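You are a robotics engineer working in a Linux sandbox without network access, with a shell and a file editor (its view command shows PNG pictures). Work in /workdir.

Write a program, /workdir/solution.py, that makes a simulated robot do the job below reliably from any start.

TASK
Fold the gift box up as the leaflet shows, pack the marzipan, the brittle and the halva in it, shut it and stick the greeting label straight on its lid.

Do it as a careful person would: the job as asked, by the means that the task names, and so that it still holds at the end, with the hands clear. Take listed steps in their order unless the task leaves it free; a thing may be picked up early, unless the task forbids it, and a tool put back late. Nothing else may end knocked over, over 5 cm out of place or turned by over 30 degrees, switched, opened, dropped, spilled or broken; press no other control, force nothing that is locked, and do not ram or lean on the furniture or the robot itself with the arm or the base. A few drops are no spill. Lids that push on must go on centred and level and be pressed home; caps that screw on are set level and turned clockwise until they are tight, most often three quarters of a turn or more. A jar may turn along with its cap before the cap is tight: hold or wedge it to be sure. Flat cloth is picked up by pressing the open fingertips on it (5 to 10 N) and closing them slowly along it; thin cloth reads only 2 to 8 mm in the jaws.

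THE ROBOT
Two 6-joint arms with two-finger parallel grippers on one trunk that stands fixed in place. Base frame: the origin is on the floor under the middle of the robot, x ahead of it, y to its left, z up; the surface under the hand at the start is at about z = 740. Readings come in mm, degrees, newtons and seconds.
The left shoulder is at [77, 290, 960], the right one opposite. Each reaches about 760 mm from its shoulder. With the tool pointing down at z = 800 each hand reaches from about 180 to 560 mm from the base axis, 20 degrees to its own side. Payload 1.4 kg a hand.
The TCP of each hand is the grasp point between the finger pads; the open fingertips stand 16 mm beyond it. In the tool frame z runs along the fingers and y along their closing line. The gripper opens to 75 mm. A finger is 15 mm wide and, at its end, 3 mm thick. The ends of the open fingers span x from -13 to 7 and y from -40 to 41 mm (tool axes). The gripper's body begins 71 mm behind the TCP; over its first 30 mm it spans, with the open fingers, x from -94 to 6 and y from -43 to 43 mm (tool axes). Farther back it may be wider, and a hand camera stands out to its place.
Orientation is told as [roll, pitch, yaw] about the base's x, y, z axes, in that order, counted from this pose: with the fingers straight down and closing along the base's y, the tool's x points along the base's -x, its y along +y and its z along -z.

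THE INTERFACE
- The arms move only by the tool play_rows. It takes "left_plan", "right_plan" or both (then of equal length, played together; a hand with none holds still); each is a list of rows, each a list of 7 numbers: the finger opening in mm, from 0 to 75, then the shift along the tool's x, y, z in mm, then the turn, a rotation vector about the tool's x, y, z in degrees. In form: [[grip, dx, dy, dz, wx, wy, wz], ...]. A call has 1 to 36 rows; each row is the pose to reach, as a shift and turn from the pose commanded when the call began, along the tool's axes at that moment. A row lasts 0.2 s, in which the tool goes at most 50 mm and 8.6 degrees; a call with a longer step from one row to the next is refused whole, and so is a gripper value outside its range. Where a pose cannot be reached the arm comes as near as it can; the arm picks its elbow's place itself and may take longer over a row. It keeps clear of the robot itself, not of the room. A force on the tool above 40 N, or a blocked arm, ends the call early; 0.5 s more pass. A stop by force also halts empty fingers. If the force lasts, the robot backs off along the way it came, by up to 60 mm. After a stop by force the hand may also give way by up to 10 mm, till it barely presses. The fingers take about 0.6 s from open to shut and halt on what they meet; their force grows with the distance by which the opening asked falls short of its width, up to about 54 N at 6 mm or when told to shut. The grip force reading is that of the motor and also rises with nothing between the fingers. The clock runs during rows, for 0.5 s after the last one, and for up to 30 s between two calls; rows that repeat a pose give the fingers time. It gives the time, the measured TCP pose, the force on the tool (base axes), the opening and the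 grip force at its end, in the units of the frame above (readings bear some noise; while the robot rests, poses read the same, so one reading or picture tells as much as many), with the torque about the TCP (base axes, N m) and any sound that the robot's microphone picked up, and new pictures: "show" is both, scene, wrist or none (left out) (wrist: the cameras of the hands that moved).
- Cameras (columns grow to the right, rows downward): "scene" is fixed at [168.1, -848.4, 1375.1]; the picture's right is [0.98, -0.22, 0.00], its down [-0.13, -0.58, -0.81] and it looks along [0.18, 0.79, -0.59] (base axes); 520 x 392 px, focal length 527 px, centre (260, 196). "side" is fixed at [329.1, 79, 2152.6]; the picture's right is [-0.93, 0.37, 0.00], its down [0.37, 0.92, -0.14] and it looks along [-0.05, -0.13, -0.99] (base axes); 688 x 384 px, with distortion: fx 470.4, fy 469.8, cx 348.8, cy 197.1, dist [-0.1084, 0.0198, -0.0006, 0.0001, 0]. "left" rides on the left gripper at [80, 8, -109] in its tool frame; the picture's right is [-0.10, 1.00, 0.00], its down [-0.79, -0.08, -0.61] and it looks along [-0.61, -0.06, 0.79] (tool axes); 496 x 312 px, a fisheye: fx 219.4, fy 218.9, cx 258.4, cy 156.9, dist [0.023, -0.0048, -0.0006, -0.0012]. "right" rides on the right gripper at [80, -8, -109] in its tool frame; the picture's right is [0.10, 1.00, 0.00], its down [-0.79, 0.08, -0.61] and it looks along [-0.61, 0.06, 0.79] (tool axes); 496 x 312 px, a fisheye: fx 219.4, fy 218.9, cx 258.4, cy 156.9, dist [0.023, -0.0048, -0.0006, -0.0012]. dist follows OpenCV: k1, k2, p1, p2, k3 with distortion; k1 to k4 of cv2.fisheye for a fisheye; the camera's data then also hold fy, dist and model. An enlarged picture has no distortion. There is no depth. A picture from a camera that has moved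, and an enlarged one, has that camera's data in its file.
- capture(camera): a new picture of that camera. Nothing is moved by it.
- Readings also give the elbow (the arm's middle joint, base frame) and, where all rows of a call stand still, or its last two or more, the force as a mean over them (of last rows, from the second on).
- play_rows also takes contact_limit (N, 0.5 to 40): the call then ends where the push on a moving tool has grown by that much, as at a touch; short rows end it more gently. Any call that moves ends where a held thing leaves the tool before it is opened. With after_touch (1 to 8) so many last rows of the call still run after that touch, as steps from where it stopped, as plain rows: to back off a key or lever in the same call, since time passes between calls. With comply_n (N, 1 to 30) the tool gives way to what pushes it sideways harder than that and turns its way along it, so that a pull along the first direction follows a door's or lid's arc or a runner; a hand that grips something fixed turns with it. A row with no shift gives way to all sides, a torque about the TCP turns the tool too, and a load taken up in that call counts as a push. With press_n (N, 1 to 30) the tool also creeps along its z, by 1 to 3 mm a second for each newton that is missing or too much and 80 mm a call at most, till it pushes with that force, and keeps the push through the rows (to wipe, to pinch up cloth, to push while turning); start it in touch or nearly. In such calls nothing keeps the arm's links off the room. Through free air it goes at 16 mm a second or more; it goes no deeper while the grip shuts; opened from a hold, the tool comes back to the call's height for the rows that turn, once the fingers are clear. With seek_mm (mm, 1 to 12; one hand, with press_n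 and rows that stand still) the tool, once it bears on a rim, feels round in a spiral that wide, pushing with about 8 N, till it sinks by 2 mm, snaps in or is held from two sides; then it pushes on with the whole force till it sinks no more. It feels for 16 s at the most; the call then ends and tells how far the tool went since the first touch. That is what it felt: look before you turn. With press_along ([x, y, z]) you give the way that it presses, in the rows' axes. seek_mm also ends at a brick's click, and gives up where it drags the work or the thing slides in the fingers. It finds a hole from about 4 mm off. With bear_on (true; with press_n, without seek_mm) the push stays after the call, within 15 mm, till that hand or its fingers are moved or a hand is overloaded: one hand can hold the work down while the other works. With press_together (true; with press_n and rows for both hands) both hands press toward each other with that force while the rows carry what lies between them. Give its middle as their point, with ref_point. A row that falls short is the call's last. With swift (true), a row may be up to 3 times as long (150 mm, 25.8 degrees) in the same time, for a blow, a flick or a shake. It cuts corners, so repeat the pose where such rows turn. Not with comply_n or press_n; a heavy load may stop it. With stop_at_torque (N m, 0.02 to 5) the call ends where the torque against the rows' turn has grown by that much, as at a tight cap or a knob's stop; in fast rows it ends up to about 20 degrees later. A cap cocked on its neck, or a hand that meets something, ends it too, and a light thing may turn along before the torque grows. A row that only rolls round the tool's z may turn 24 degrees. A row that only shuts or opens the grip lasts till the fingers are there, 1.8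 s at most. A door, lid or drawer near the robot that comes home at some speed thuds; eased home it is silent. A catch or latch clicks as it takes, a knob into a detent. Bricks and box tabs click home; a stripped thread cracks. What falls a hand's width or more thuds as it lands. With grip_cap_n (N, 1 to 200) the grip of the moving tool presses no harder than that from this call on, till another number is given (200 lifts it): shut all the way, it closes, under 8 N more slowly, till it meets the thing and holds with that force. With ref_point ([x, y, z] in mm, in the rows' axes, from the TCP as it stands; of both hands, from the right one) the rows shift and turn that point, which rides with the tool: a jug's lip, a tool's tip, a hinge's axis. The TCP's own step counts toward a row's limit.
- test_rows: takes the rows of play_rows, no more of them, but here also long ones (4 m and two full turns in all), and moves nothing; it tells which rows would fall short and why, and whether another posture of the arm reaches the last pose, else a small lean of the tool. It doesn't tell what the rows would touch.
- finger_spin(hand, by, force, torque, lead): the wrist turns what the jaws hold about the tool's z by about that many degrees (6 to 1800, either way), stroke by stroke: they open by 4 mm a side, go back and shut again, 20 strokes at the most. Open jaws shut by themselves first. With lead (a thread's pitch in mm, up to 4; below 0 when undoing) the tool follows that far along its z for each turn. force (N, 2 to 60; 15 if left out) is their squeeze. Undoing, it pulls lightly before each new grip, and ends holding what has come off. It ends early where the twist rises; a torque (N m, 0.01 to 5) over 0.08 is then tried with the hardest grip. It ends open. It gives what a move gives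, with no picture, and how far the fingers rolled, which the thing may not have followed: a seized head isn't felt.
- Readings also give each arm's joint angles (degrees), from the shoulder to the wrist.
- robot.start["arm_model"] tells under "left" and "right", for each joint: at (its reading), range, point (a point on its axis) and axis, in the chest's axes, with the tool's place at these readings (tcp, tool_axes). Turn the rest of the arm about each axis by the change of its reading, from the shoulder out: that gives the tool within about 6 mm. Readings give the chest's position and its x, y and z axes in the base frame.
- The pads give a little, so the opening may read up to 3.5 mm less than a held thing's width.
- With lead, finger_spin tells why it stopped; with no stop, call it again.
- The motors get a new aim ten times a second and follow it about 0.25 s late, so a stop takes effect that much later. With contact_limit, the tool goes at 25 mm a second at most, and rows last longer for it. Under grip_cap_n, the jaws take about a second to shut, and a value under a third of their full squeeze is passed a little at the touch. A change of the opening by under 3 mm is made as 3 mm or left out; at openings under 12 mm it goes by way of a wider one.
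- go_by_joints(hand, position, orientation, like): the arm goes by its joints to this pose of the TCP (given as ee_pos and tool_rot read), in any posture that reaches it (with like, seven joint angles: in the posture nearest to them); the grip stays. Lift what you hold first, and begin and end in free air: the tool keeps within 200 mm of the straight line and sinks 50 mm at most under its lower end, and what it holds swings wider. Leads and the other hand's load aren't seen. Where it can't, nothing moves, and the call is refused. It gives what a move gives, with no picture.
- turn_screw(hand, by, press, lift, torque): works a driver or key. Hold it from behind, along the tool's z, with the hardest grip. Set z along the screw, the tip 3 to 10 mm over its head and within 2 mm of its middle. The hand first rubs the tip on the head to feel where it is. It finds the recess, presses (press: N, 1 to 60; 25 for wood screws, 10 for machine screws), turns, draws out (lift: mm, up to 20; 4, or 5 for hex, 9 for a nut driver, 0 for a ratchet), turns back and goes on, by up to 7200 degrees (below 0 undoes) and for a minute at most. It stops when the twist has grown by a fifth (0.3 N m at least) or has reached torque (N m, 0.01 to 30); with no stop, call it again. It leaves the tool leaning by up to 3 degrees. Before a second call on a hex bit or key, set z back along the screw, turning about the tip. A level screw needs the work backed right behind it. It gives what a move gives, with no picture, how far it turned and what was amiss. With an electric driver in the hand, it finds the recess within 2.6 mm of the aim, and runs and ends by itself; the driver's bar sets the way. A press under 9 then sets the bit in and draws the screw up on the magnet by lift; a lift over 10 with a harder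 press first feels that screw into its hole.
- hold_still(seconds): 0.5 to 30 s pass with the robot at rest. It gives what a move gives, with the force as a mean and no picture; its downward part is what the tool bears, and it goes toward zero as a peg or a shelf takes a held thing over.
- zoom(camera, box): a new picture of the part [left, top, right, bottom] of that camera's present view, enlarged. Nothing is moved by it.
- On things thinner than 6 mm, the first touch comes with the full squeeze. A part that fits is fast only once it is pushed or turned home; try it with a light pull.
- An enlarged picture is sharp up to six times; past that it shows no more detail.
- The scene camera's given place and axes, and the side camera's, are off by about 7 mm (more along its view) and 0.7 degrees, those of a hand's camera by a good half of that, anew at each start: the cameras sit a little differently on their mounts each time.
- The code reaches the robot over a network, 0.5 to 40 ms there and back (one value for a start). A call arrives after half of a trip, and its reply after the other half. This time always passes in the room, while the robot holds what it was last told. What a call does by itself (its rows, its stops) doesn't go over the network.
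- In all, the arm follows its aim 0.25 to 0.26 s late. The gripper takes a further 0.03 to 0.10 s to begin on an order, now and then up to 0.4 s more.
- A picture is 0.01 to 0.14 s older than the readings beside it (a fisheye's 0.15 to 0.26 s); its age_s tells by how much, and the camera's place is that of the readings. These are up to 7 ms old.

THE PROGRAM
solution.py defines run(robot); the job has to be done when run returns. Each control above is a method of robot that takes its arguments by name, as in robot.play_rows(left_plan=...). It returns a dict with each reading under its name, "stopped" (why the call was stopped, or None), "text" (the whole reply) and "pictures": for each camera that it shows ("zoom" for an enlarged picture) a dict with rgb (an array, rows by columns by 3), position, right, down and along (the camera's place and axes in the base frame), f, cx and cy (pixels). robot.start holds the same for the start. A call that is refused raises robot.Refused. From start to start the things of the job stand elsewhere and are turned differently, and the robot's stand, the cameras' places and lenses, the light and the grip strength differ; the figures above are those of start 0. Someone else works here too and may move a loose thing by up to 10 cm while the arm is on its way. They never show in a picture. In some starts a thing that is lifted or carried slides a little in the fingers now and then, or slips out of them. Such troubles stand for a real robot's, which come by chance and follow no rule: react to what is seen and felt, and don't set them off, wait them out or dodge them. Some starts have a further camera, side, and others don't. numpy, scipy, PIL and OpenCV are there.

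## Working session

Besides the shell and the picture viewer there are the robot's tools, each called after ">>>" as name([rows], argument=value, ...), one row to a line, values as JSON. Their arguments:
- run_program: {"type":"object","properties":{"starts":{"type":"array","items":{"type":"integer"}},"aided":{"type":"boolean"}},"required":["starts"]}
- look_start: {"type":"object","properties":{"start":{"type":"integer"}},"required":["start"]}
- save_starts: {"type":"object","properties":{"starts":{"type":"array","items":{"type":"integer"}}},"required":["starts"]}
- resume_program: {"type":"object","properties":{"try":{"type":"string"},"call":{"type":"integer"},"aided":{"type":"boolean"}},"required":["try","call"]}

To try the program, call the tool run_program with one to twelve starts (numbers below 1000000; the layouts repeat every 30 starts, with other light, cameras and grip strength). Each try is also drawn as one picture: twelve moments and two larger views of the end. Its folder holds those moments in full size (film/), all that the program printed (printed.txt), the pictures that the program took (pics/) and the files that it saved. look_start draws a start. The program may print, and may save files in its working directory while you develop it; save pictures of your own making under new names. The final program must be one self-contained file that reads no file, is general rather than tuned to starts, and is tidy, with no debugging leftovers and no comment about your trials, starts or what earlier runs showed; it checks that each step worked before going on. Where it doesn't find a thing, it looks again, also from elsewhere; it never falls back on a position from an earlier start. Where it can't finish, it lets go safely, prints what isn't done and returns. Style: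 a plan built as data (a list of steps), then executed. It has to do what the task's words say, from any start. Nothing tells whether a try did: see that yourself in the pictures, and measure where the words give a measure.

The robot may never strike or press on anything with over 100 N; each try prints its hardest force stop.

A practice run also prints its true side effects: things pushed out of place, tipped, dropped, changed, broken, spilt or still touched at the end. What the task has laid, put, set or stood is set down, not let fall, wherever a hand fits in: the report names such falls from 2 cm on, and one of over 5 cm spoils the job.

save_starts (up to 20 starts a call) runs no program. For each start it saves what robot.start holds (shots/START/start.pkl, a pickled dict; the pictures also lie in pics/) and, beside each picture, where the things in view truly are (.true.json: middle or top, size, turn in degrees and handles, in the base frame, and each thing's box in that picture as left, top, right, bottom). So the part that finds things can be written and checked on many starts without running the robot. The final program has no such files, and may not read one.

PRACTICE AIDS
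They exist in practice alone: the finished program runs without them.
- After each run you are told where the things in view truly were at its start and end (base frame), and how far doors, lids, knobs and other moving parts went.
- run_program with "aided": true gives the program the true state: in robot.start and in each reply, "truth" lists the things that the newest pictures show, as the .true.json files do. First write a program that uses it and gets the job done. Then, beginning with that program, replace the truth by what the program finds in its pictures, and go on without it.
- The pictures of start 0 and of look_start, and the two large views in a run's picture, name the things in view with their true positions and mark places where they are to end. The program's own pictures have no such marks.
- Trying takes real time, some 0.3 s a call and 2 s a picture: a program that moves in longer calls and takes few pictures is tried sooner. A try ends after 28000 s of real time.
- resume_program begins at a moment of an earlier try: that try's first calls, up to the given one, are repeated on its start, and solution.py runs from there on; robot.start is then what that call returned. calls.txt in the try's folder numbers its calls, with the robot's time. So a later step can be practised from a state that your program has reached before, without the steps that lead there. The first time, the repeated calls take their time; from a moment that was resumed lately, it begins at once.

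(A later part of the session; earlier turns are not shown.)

```bash
cd /workdir/dev; cat base.py boxm.py mot.py core.py
```

```text
import numpy as np, cv2, re, time, pickle, json
from functools import lru_cache, partial
from itertools import product
from scipy.spatial.transform import Rotation as Rot
R0=np.diag([-1.,1.,-1.])
def rpy2R(r): return Rot.from_euler('xyz',r,degrees=True).as_matrix()@R0
def R2rpy(R): return Rot.from_matrix(R@R0.T).as_euler('xyz',degrees=True)
def rv(v): return Rot.from_rotvec(np.asarray(v,float),degrees=True).as_matrix()
def logR(R): return Rot.from_matrix(R).as_rotvec(degrees=True)
def T_(R,p):
    T=np.eye(4); T[:3,:3]=R; T[:3,3]=p; return T
def inv(T): return T_(T[:3,:3].T,-T[:3,:3].T@T[:3,3])
def Rx(a): return rv([a,0,0])
def Ry(a): return rv([0,a,0])
def Rz(a): return rv([0,0,a])
def interp(A,B,s):
    return T_(A[:3,:3]@rv(s*logR(A[:3,:3].T@B[:3,:3])),A[:3,3]*(1-s)+B[:3,3]*s)
def pose(r,h): return T_(rpy2R(r[h+'_tool_rot']),r[h+'_ee_pos'])
def camT(p): return T_(np.stack([p['right'],p['down'],p['along']],1),p['position'])
def project(p,P,T=None):
    if T is None: T=camT(p)
    Q=(np.asarray(P,float)-T[:3,3])@T[:3,:3]
    f=p['f']; fy=p.get('fy',f)
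    if p.get('model')=='fisheye':
        r=np.hypot(Q[...,0],Q[...,1])+1e-9; th=np.arctan2(r,Q[...,2]); k=p['dist']
        d=th*(1+k[0]*th**2+k[1]*th**4+k[2]*th**6+k[3]*th**8)/r
        x,y=Q[...,0]*d,Q[...,1]*d
    else:
        x,y=Q[...,0]/Q[...,2],Q[...,1]/Q[...,2]
        if 'dist' in p:
            k=p['dist']; r2=x*x+y*y; d=1+k[0]*r2+k[1]*r2**2+k[4]*r2**3
            x,y=x*d+2*k[2]*x*y+k[3]*(r2+2*x*x),y*d+k[2]*(r2+2*y*y)+2*k[3]*x*y
    return np.stack([f*x+p['cx'],fy*y+p['cy']],-1)
def loadpic(fn):
    p=json.load(open(fn.replace('.png','.json')))
    p={k:(np.array(v) if isinstance(v,list) else v) for k,v in p.items()}
    p['rgb']=cv2.imread(fn)[:,:,::-1].copy(); return p
np.set_printoptions(precision=1,suppress=True,linewidth=200)
# ---- the blank, flat, in the box frame: x to the lid, y to the left, z up from the card's middle plane
HALF_T=1.4
XW,XL,XT=61.6,124.6,244.3
YW,YTOP,YIN,YEDGE,YEAR,YWING=98.35,161.3,168.0,228.3,95.0,87.1
def mir(pts,sx=1,sy=1):
    p=np.array(pts,float)*[sx,sy]
    return p if sx*sy>0 else p[::-1]
def sym(pts):
    p=np.array(pts,float); return np.vstack([p,(p*[1,-1])[::-1]])
EAR=[(64.5,95),(121.7,95),(119.4,127),(105.8,151.8),(68.5,151.8),(64.5,148)]
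WING=[(126.5,87.1),(237.2,87.1),(218.3,140.6),(178.3,140.6),(161.3,131.4),(146.3,119.7),(138.3,111.8),(132,103),(128,95)]
PANELS={}
def add(name,parent,piv,axis,poly):
    poly=np.array(poly,float)
    if np.sum(poly[:,0]*np.roll(poly[:,1],-1)-poly[:,1]*np.roll(poly[:,0],-1))<0: poly=poly[::-1]
    PANELS[name]=dict(parent=parent,piv=np.r_[piv,0.],axis=np.r_[axis,0.],poly=poly)
add('base',None,(0,0),(1,0),sym([(-XW,YW),(XW,YW)]))
add('front','base',(-XW,0),(0,1),sym([(-XW,YEAR),(-124,YEAR),(-124,10),(-117,7),(-114,2)]))
add('back','base',(XW,0),(0,-1),sym([(XW,YEAR),(XL,YEAR)]))
add('lid','back',(XL,0),(0,-1),sym([(XL,YWING),(XT,YWING)]))
add('tuck','lid',(XT,0),(0,-1),sym([(XT,82.5),(283,82.3),(291.5,78.6),(297.2,71.4),(300.6,62)]))
for s,n in ((1,'L'),(-1,'R')):
    add('outer'+n,'base',(0,s*YW),(s,0),mir([(-62.5,YW),(62.5,YW),(62.5,YTOP),(-62.5,YTOP)],1,s))
    add('top'+n,'outer'+n,(0,s*YTOP),(s,0),mir([(-58,YTOP),(58,YTOP),(58,YIN),(-58,YIN)],1,s))
    add('inner'+n,'top'+n,(0,s*YIN),(s,0),mir([(-58,YIN),(58,YIN),(55.3,228.3),(-55.3,228.3)],1,s))
    add('earF'+n,'front',(0,s*YEAR),(s,0),mir(EAR,-1,s))
    add('earB'+n,'back',(0,s*YEAR),(s,0),mir(EAR,1,s))
    add('wing'+n,'lid',(0,s*YWING),(s,0),mir(WING,1,s))
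def frames(ang):
    F={}
    for n,p in PANELS.items():
        if p['parent'] is None: F[n]=np.eye(4); continue
        R=rv(p['axis']*ang.get(n,0.))
        F[n]=F[p['parent']]@T_(R,p['piv']-R@p['piv'])
    return F
def tf(T,P): return np.asarray(P,float)@T[:3,:3].T+T[:3,3]
def flat_outline(step=4.):
    pts,nrm=[],[]
    polys=[p['poly'].astype(np.float32) for p in PANELS.values()]
    for poly in polys:
        for a,b in zip(poly,np.roll(poly,-1,0)):
            L=np.linalg.norm(b-a)
            if L<6: continue
            d=(b-a)/L; n=np.array([d[1],-d[0]])
            for s in np.linspace(2.5,L-2.5,max(1,int(L/step))):
                q=a+d*s
                if abs(q[1])>227 and 19<abs(q[0])<45: continue
                if all(cv2.pointPolygonTest(o,tuple(float(v) for v in q+n*k),False)<0 for o in polys for k in (1,7)):
                    pts.append(q); nrm.append(n)
    z=np.zeros((len(pts),1))
    return np.hstack([pts,z]),np.hstack([nrm,z])
def sample(img,u):
    u=(u-.5).astype(np.float32)
    return cv2.remap(img,u[...,0],u[...,1],cv2.INTER_LINEAR,borderMode=cv2.BORDER_CONSTANT,borderValue=np.nan)
def delta(x): return T_(rv(x[3:6]),x[:3])
def draw_box(img,p,B,ang,C=None,scale=1,col=(255,0,255)):
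    F=frames(ang)
    for n,q in PANELS.items():
        poly=q['poly']; pts=np.vstack([np.linspace(a,b,6) for a,b in zip(poly,np.roll(poly,-1,0))])
        u=project(p,tf(B@F[n],np.c_[pts,np.full(len(pts),HALF_T)]),C)*scale-.5
        cv2.polylines(img,[(u*16).astype(np.int32)],True,col,1,cv2.LINE_AA,4)
    return img
H=('left','right')
DEAD=np.array([.34,1.2,.93,.74,.72,.62])
LASH=np.array([.18,.08,.05,.08,.08,.16])
STIFF=np.radians([75,70,70,10,10,10.])
FLEX=np.array([0,.02,.01,.6,.38,.3])
GIVE=.45
TIP=np.array([1.,0,16])
def grav(K,q):
    T,p,a=K.chain(q)
    tau=np.zeros(6)
    for c,m,l in (((p[1]+p[2])/2,1.5,2),((p[2]+p[3])/2,1.,3),(p[4],.8,5),(tf(T,[-40,0,-110]),1.,6)):
        tau[:l]+=np.sum(a[:l]*np.cross((c-p[:l])/1000,[0,0,-9.8*m]),1)
    return tau
# The hand as balls (tool frame: middle and radius), for keeping it clear of the robot's crossbeam and shoulders.
BALLS=np.array([(x,side*y,z,r) for x,y,z,r in ((88,6,-122,30),(-6,45,-52,37),(-78,34,-59,46),(2,39,3,25),(-47,0,-189,54)) for side in (1,-1)])
def body_room(T):
    x,y,z=tf(T,BALLS[:,:3]).T; y=np.abs(y)
    def beyond(*d): return np.linalg.norm(np.maximum(d,0),axis=0)+np.minimum(np.max(d,0),0)
    return (np.minimum(beyond(x-149,np.abs(z-827)-24,y-418),beyond(np.hypot(x-36,y-290)-57,z-990))-BALLS[:,3]).min()
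def shun_body(T,room=6):
    """The pose tilted about the fingertips, by 20 degrees at most, till it is clear of the robot."""
    for _ in range(20):
        if body_room(T)>room: break
        slope=np.array([body_room(at(tf(T,TIP),rv(e)@T[:3,:3]))-body_room(T) for e in np.eye(3)])
        T=at(tf(T,TIP),rv(slope/(np.linalg.norm(slope)+1e-6))@T[:3,:3])
    return T
class Arm:
    def __init__(s,h,r,model):
        s.h=h; s.K=Kin(model); s.off=np.zeros(6); s.mount=np.zeros(6); s.dead=DEAD.copy()
        s.q=joints(r,h); s.read(r); s.qc=s.q.copy(); s.cmd=s.K.fk(s.q); s.grip=min(75,r[h+'_finger_gap']); s.load=np.zeros(6); s.goal=s.pose(); s.F=np.zeros(3); s.lost=False
    def read(s,r):
        s.q=s.K.ik(pose(r,s.h),joints(r,s.h))[0]; s.gap=r[s.h+'_finger_gap']
    def lag(s): return np.clip((s.qc-s.load-s.q)/(.7*s.dead),-1,1)
    def bend(s,q,lag): return s.off+FLEX*grav(s.K,q)-LASH*lag
    def pose(s): return s.K.fk(s.q+s.bend(s.q,s.lag()))
    def camera(s,p): return s.pose()@inv(s.K.fk(s.q))@camT(p)@delta(s.mount)
    def rows(s,way):
        warned=0; out=[]; q=s.q.copy(); lag=s.lag()
        for T,g,F in way:
            qt,err=s.K.ik(T,q+s.off,spare=3.5)
            if err>3 and not warned: warned=1; print('unreachable',s.h,T[:3,3],R2rpy(T[:3,:3]),qt,err)
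            if err>12: raise Trouble('the %s hand cannot reach its work'%s.h)
            qn=qt-s.bend(qt,0)
            lag=np.clip(lag+(qn+LASH*lag-q)/.15,-1,1)
            q=qn+LASH*lag
            _,p,a=s.K.chain(q)
            load=np.sum(a*np.cross((tf(T,TIP)-p)/1000,F),1)/STIFF
            qc=np.clip(q+lag*s.dead+load,s.K.rng[:,0]+.3,s.K.rng[:,1]-.3)
            out.append((shun_body(s.K.fk(qc)),g,qc,load))
        return out
def apart(A,B):
    """The distance and the angle between two poses."""
    return np.array([np.linalg.norm(A[:3,3]-B[:3,3]),np.linalg.norm(logR(A[:3,:3].T@B[:3,:3]))])
def as_row(start,T,grip):
    D=inv(start)@T
    return [float(x) for x in (np.clip(grip,0,75),*D[:3,3],*logR(D[:3,:3]))]
SHORTFALL=' hand out of reach, approached as far as the arm can'
class Bot:
    """Moves the arms along ways of (pose, opening, force), and keeps track of what they were last told."""
    def __init__(s,robot):
        s.robot=robot; s.r=robot.start; s.heard=[]; s.carrying={}
        s.arm={h:Arm(h,s.r,s.r['arm_model'][h]) for h in H}
    def take(s,r):
        s.r=r; s.heard+=re.findall(r'\w+',str(r.get('heard','')))
        for a in s.arm.values(): a.read(r)
        return r
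    def resync(s,h):
        """After a stop the commanded pose is known only roughly. This sets it anew; the hand must be in free air."""
        a=s.arm[h]; pose={'position':a.cmd[:3,3].tolist(),'orientation':R2rpy(a.cmd[:3,:3]).tolist()}
        s.take(s.robot.go_by_joints(hand=h,like=s.r[h+'_joint angles'],**pose)); a.lost=False
    def play(s,ways,patience=5,**kw):
        n=max(len(v) for v in ways.values()); ways={h:v+[v[-1]]*(n-len(v)) for h,v in ways.items()}
        rows={h:s.arm[h].rows(v) for h,v in ways.items()}; fine={h:[(s.arm[h].cmd,)] for h in ways}; source=[0]
        for i in range(n):
            m=int(np.ceil(max(1e-3,*(max(apart(fine[h][-1][0],rows[h][i][0])/[49,8.4]) for h in ways)))); source+=[i]*m
            for h in ways: fine[h]+=[(interp(fine[h][-1][0],rows[h][i][0],(k+1)/m),)+rows[h][i][1:] for k in range(m)]
        for k in range(1,len(source),36):
            r=s.take(s.robot.play_rows(**{h+'_plan':[as_row(s.arm[h].cmd,T,g) for T,g,_,_ in v[k:k+36]] for h,v in fine.items()},**kw))
            hitch=r['stopped'] or ' '.join(r.get(h+SHORTFALL,'') for h in ways).strip()
            ended=re.search(r'row (\d+)',hitch); row=min(len(source)-1,k+(int(ended[1])-1 if ended else 35))
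            for h,v in fine.items():
                a=s.arm[h]; a.cmd,a.grip,a.qc,a.load=v[row]; a.goal=ways[h][source[row]][0]
                short=re.search(r'short by (\S+) mm and (\S+) deg',r.get(h+SHORTFALL,''))
                if short:
                    part=np.array(short.groups(),float)@[1,3]/(apart(a.cmd,v[row-1][0])@[1,3]+.1)
                    a.cmd=interp(a.cmd,v[row-1][0],min(1,part)); a.lost=True
            if not hitch: continue
            print('   HITCH',hitch[:110],*[ints(s.arm[h].goal[:3,3]) for h in ways])
            if r['stopped']:
                kept={h:[(a.goal,a.grip,a.F)] for h,a in s.arm.items()}
                s.halted()
                if patience and 'left the tool' in hitch and not s.carrying:
                    return s.play({**kept,**{h:v[source[row]:] for h,v in ways.items()}},patience-1,**kw)
            elif patience:
                rest=[i for i in range(source[row],n) if any(apart(v[i][0],v[source[row]][0])@[1,3]>4 or v[i][1]!=s.arm[h].grip for h,v in ways.items())]
                return s.play({h:v[rest[0]:] for h,v in ways.items()},patience-1,**kw) if rest else r
            for a in s.arm.values(): a.goal=a.pose(); a.F=np.zeros(3); a.lost=True
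            raise Trouble(hitch)
        return s.r
    def move(s,mm=20,deg=5,hold=0,kw={},**tg):
        """each target: pose or (pose, grip[, force])"""
        legs={}
        for h,Ts in tg.items():
            if not isinstance(Ts,list): Ts=[Ts]
            a=s.arm[h]; A=a.goal; g0=a.grip; F0=a.F; v=[]
            for T in Ts:
                T=T if isinstance(T,tuple) else (T,)
                B=T[0]; g1=T[1] if len(T)>1 and T[1] is not None else g0; F1=np.array(T[2],float) if len(T)>2 else np.zeros(3)
                n=int(max(1,np.ceil(np.linalg.norm(A[:3,3]-B[:3,3])/mm),np.ceil(np.linalg.norm(logR(A[:3,:3].T@B[:3,:3]))/deg),np.ceil(np.linalg.norm(F1-F0)/3)))
                v+=[(interp(A,B,t),g0+(g1-g0)*t,F0+(F1-F0)*t) for t in np.arange(1,n+1)/n]
                A,g0,F0=B,g1,F1
            legs[h]=v+[v[-1]]*hold; a.F=F0
        return s.play(legs,**kw)
    def press(s,h,force):
        """Lets a hand that bears on something creep down till it presses with this force."""
        a=s.arm[h]; before=s.r[h+'_wrist_force'][2]; a.lost=True
        r=s.take(s.robot.play_rows(**{h+'_plan':[as_row(a.cmd,a.cmd,a.grip)]*12},press_n=force,press_along=(-a.cmd[2,:3]).tolist()))
        a.cmd=T_(np.eye(3),[0,0,(before-r[h+'_wrist_force'][2])/GIVE])@a.cmd
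        if r['stopped']: s.halted()
    def halted(s):
        for a in s.arm.values(): a.qc=a.q.copy(); a.cmd=a.K.fk(a.q); a.load=np.zeros(6)
    def err(s,h):
        a=s.arm[h]; return tf(a.pose(),TIP)-tf(a.goal,TIP)
def at(p,R,pt=TIP): return T_(R,np.asarray(p,float)-R@np.asarray(pt,float))
S=dict(left=1,right=-1); LR=dict(left='L',right='R'); OTHER=dict(left='right',right='left')
OPEN=75; TABLE=740.; CARD_Z=741.5
CREASE=.0138
class Trouble(Exception):
    """A step did not go as planned."""
def sincos(a): return np.sin(np.radians(a)),np.cos(np.radians(a))
def axes(z,x):
    z=np.array(z,float)/np.linalg.norm(z); x=np.array(x,float); x=x-z*(x@z); x/=np.linalg.norm(x)
    return np.stack([x,np.cross(z,x),z],1)
def hand(h,lean,pitch=0,yaw=0):
    """Tool axes: leaning outward, pitched (below 0 the fingers point ahead), and turned so that the camera goes outward."""
    return Rx(-S[h]*lean)@Ry(pitch)@Rz(-S[h]*yaw)@R0
def up(T,z): return planar(0,0,0,z)@T
def back_off(T,d): return T@planar(0,0,0,-d)
def yaw_of(T): return np.degrees(np.arctan2(T[1,0],T[0,0]))
def finger_points(gap):
    z=np.linspace(15,-50,27); edge=np.interp(-z,[-15,-6,15,30,40,43],[-4,-14,-35,-55,-75,-94]); thick=np.interp(-z,[-15,0,12,30,50],[3,5.3,7.6,15,24])
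    P=np.vstack([np.c_[edge,0*z+3,z],np.c_[0*z+6,thick,z]])+[0,gap/2,0]
    return np.vstack([P,P*[1,-1,1]])
def touch(F,panel,R,spot,side=-1,gap=0):
    """The tool's pose with its tip at a spot of a panel and the fingers just touching the outer (-1) or inner (1) face."""
    T=at([*spot,0],F[:3,:3].T@R); P=tf(T,finger_points(gap))
    T[2,3]+=side*(HALF_T-(P[outside(panel,P)<.5,2]*side).min())
    return F@T
class Core:
    def __init__(s,robot):
        s.robot=robot; s.bot=Bot(robot); s.arm=s.bot.arm; s.B=planar(350,-30,0,CARD_Z); s.ang={n:0. for n in NAMES}
        s.frame={}; s.packed={}; s.calibrated=False; s.label=None; s.locked=set(); s.labelled=False; s.holding=set(); s.error=(8,3.5)
    def move(s,**k): return s.bot.move(**k)
    def view(s,camera):
        p=s.robot.capture(camera=camera)['pictures'][camera]; hands=[(a.pose(),a.gap,h==camera) for h,a in s.arm.items()]
        if camera not in H: return View(p,camT(p),hands,None,(8,.8))
        a=s.arm[camera]; return View(p,a.camera(p),hands,tf(a.pose(),TIP),s.error)
    def look(s,*hs,scan={},moved=None,must=True):
        """Finds the box afresh with these hands' cameras; scan: hinges that have been worked, with the range they may be in."""
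        views=[s.view(h) for h in hs]; moved=moved or ((3,3,1) if s.holding else (10,10,3))
        spread={n:2. for n in NAMES if s.ang[n]>5}; spread.update({n:12. for n in scan})
        def fit(B,reaches):
            f=Fit(views,B,s.ang).refine(spread,moved,reaches)
            for n,(low,high) in scan.items(): f.scan(n,low,high)
            return f.refine({**spread,**{n:5. for n in scan}},(3,3,1),(6,4,2.5)) if scan else f
        f=fit(s.B,(14,8,5,3,2.5))
        if f.share<.8 and must:
            f=max([f]+[fit(B,(20,12,8,5,3,2.5)) for B in search(views,s.B,s.ang,24 if s.holding else 120,10 if s.holding else 35,3)],key=Fit.score)
        s.seen(hs,f)
        if not f.sound():
            if must: raise Trouble('the box is not to be made out')
            return f
        s.frame={h:E@inv(s.B)@f.B for h,E in s.frame.items()}|{h:E@f.B for h,E in zip(hs,f.shifts)}; s.B,s.ang=f.B,f.ang
        return f
    def seen(s,hs,f): pass
    def shift_box(s,place): s.frame={h:E@inv(s.B)@place for h,E in s.frame.items()}; s.B=place
    def home_pose(s,h,spot=(-25,160,185)):
        """Where a hand waits beside the box and looks at it, not too close to its own shoulder."""
        T=s.B@at(np.multiply(spot,[1,S[h],1]),hand(h,15,0,75))
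        T[0,3]=max(T[0,3],77+np.sqrt(max(0,255**2-(S[h]*T[1,3]-290)**2)))
        return T
    def home(s,*hs):
        s.move(mm=35,deg=7,hold=2,**{h:(s.home_pose(h),None if h in s.bot.carrying else OPEN) for h in hs})
        for h in hs:
            if s.arm[h].lost: s.bot.resync(h)
    def park(s,h): s.move(mm=35,deg=7,**{h:s.home_pose(h,(-25,235,190))})
    def survey(s,**scan):
        free=[h for h in H if h not in s.holding]; s.home(*free)
        return s.look(*free,scan=scan)
    def aim(s,grip=0,**poses):
        """Goes to these poses (box frame, the last near the work) and measures there how the box lies for each hand."""
        s.move(mm=35,deg=7,hold=2,**{h:[(s.frame[h]@T,grip) for T in Ts] for h,Ts in poses.items()})
        s.look(*poses,must=False)
    def hold(s,h,spot,R,force=11,gap=0):
        """Pins the card to the table with the fingertips."""
        T=at(spot,R)
        if h in s.holding: s.holding.remove(h); s.move(mm=25,**{h:[s.arm[h].goal,up(s.arm[h].goal,30)]})
        else: s.move(mm=35,deg=7,**{h:(s.frame[h]@up(T,110),gap)})
        s.aim(gap,**{h:[up(T,30)]}); T=s.frame[h]@T
        s.move(mm=8,hold=2,**{h:[(up(T,10),gap),(T,gap),(T,gap,[0,0,-6])]}); e=s.bot.err(h)[2]; T=up(T,e)
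        s.move(mm=8,**{h:[(up(T,2),gap,[0,0,-6]),(T,gap,[0,0,-force])]}); s.holding.add(h); print('   hold',round(e,1),round(s.bot.err(h)[2],1),ints(s.bot.r[h+'_wrist_force']))
    def let_go(s,h):
        if h in s.holding:
            T=s.arm[h].goal; s.holding.remove(h); gap=s.arm[h].grip or 30*(s.arm[h].gap>1)
            s.move(mm=25,kw=dict(grip_cap_n=200),**{h:[T,(T,gap),(T,gap),back_off(T,15),up(back_off(T,70),50)]})
    def stroke(s,h,panel,keys,spot,side=-1,push=1.,gap=0):
        """Waypoints (box frame) that swing a panel through keys of (angle, lean, pitch, yaw), with the force its crease takes."""
        keys=np.c_[keys,np.broadcast_to(spot,(len(keys),2))]; p=PANELS[panel]; way=[]; width=np.ptp(p['poly']@p['axis'][:2])
        for t in np.linspace(0,len(keys)-1,int(np.abs(np.diff(keys[:,0])).sum()/9)+2):
            a,*turn,x,y=[np.interp(t,range(len(keys)),k) for k in keys.T]; F=frames({**s.ang,panel:a})[panel]
            radius=np.linalg.norm(np.cross([x,y,0]-p['piv'],p['axis'])); bend=max(0,min(a-s.ang[panel],max(.45*a,15))) if side<0 else -15
            way.append((touch(F,panel,hand(h,*turn),(x,y),side,gap),gap,F[:3,2]*push*CREASE*width*bend/radius))
        return way[:1]*2+way
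    def follow(s,ways,**k):
        return s.move(**{'mm':10,**k},**{h:[(s.frame[h]@w[0],w[1],s.frame[h][:3,:3]@(w[2] if len(w)>2 else np.zeros(3))) for w in way] for h,way in ways.items()})
    def expect(s,ok,otherwise):
        if not ok: raise Trouble(otherwise)
    def gripping(s,what,*hs): s.expect(min(s.arm[h].gap for h in hs)>.8,what+' is not in the jaws')
    def wait(s,seconds): s.bot.take(s.robot.hold_still(seconds=seconds))
    # ---- finding the blank and calibrating the arms on it
    def find_blank(s):
        views=[s.view(c) for c in s.robot.start['pictures']]
        fits=[Fit(views,B,s.ang).refine({},(15,15,5),(24,16,10,6,4,2.5)) for B in search(views,planar(350,-30,0,CARD_Z),s.ang,220,45,2)]
        f=max(fits,key=Fit.score)
        if not f.sound(): raise Trouble('the blank is not to be made out')
        s.B=f.B; s.frame={h:s.B for h in H}; s.least_x=s.B[0,3]-65-.9*abs(yaw_of(s.B))
    def calibrate(s):
        """Looks at the flat blank from several postures and fits each arm's joint offsets and camera mount."""
        x,y=np.clip(s.B[0,3]+50,340,420),s.B[1,3]*.7; shots={h:[] for h in H}
        s.move(mm=35,deg=7,**{h:T_(a.pose()[:3,:3],np.r_[a.pose()[:2,3],max(a.pose()[2,3],950)]) for h,a in s.arm.items()})
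        for dx,dy,z,*turn in ((-20,150,930,10,0,0),(20,120,870,0,-25,-20),(-30,170,860,48,5,0),(30,180,875,30,-25,25),(-40,150,885,20,-5,85),(10,165,845,20,0,10)):
            s.move(mm=35,deg=7,hold=3,**{h:(T_(hand(h,*turn),[x+dx,y+S[h]*dy,z]),OPEN) for h in H})
            for h,a in s.arm.items():
                v=s.view(h); f=Fit([v],s.B,s.ang).refine({},(.01,.01,.01),(26,18,12,8,5,3,2.5))
                if f.sound(): shots[h].append((a.q.copy(),a.bend(a.q,a.lag())-a.off,inv(a.K.fk(a.q))@camT(v.p),inv(f.shifts[0]@s.B)@v.C,np.abs(a.qc-a.q),v.p))
        if min(map(len,shots.values()))<4: raise Trouble('too few views of the blank')
        mounts={h:fit_mount([t[5] for t in shots[h]],shots[h][0][2],OPEN) for h in H}
        def misses(x):
            out=[]
            for h,own in zip(H,x[3:].reshape(2,12)):
                out.append(np.linalg.cholesky(mounts[h][1]).T@(own[6:]-mounts[h][0]))
                for q,bend,X,C,_,_ in shots[h]:
                    model=s.arm[h].K.fk(q+bend+own[:6]); true=s.B@planar(*x[:3])@C@inv(X@delta(own[6:]))
                    out.append(np.r_[tf(true,TIP)-tf(model,TIP),logR(true[:3,:3]@model[:3,:3].T)*4])
            return np.ravel(out)*2
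        own=np.r_[1/np.array([1,1.2,1.2,2,1.5,2]),np.zeros(6)]
        x,r,_=robust_fit(misses,np.r_[np.zeros(9),mounts['left'][0],np.zeros(6),mounts['right'][0]],2,3,np.r_[1/6,1/6,1,own,own])
        if np.percentile(np.abs(r),90)>14: raise Trouble('the views of the blank disagree')
        for h,own in zip(H,x[3:].reshape(2,12)):
            a=s.arm[h]; a.off,a.mount=own[:6],own[6:]; a.goal=a.pose(); a.dead=(DEAD+np.median([t[4] for t in shots[h]],0))/2
        s.B=s.B@planar(*x[:3]); s.frame={h:s.B for h in H}; s.error=(4,1.2); s.calibrated=True
```

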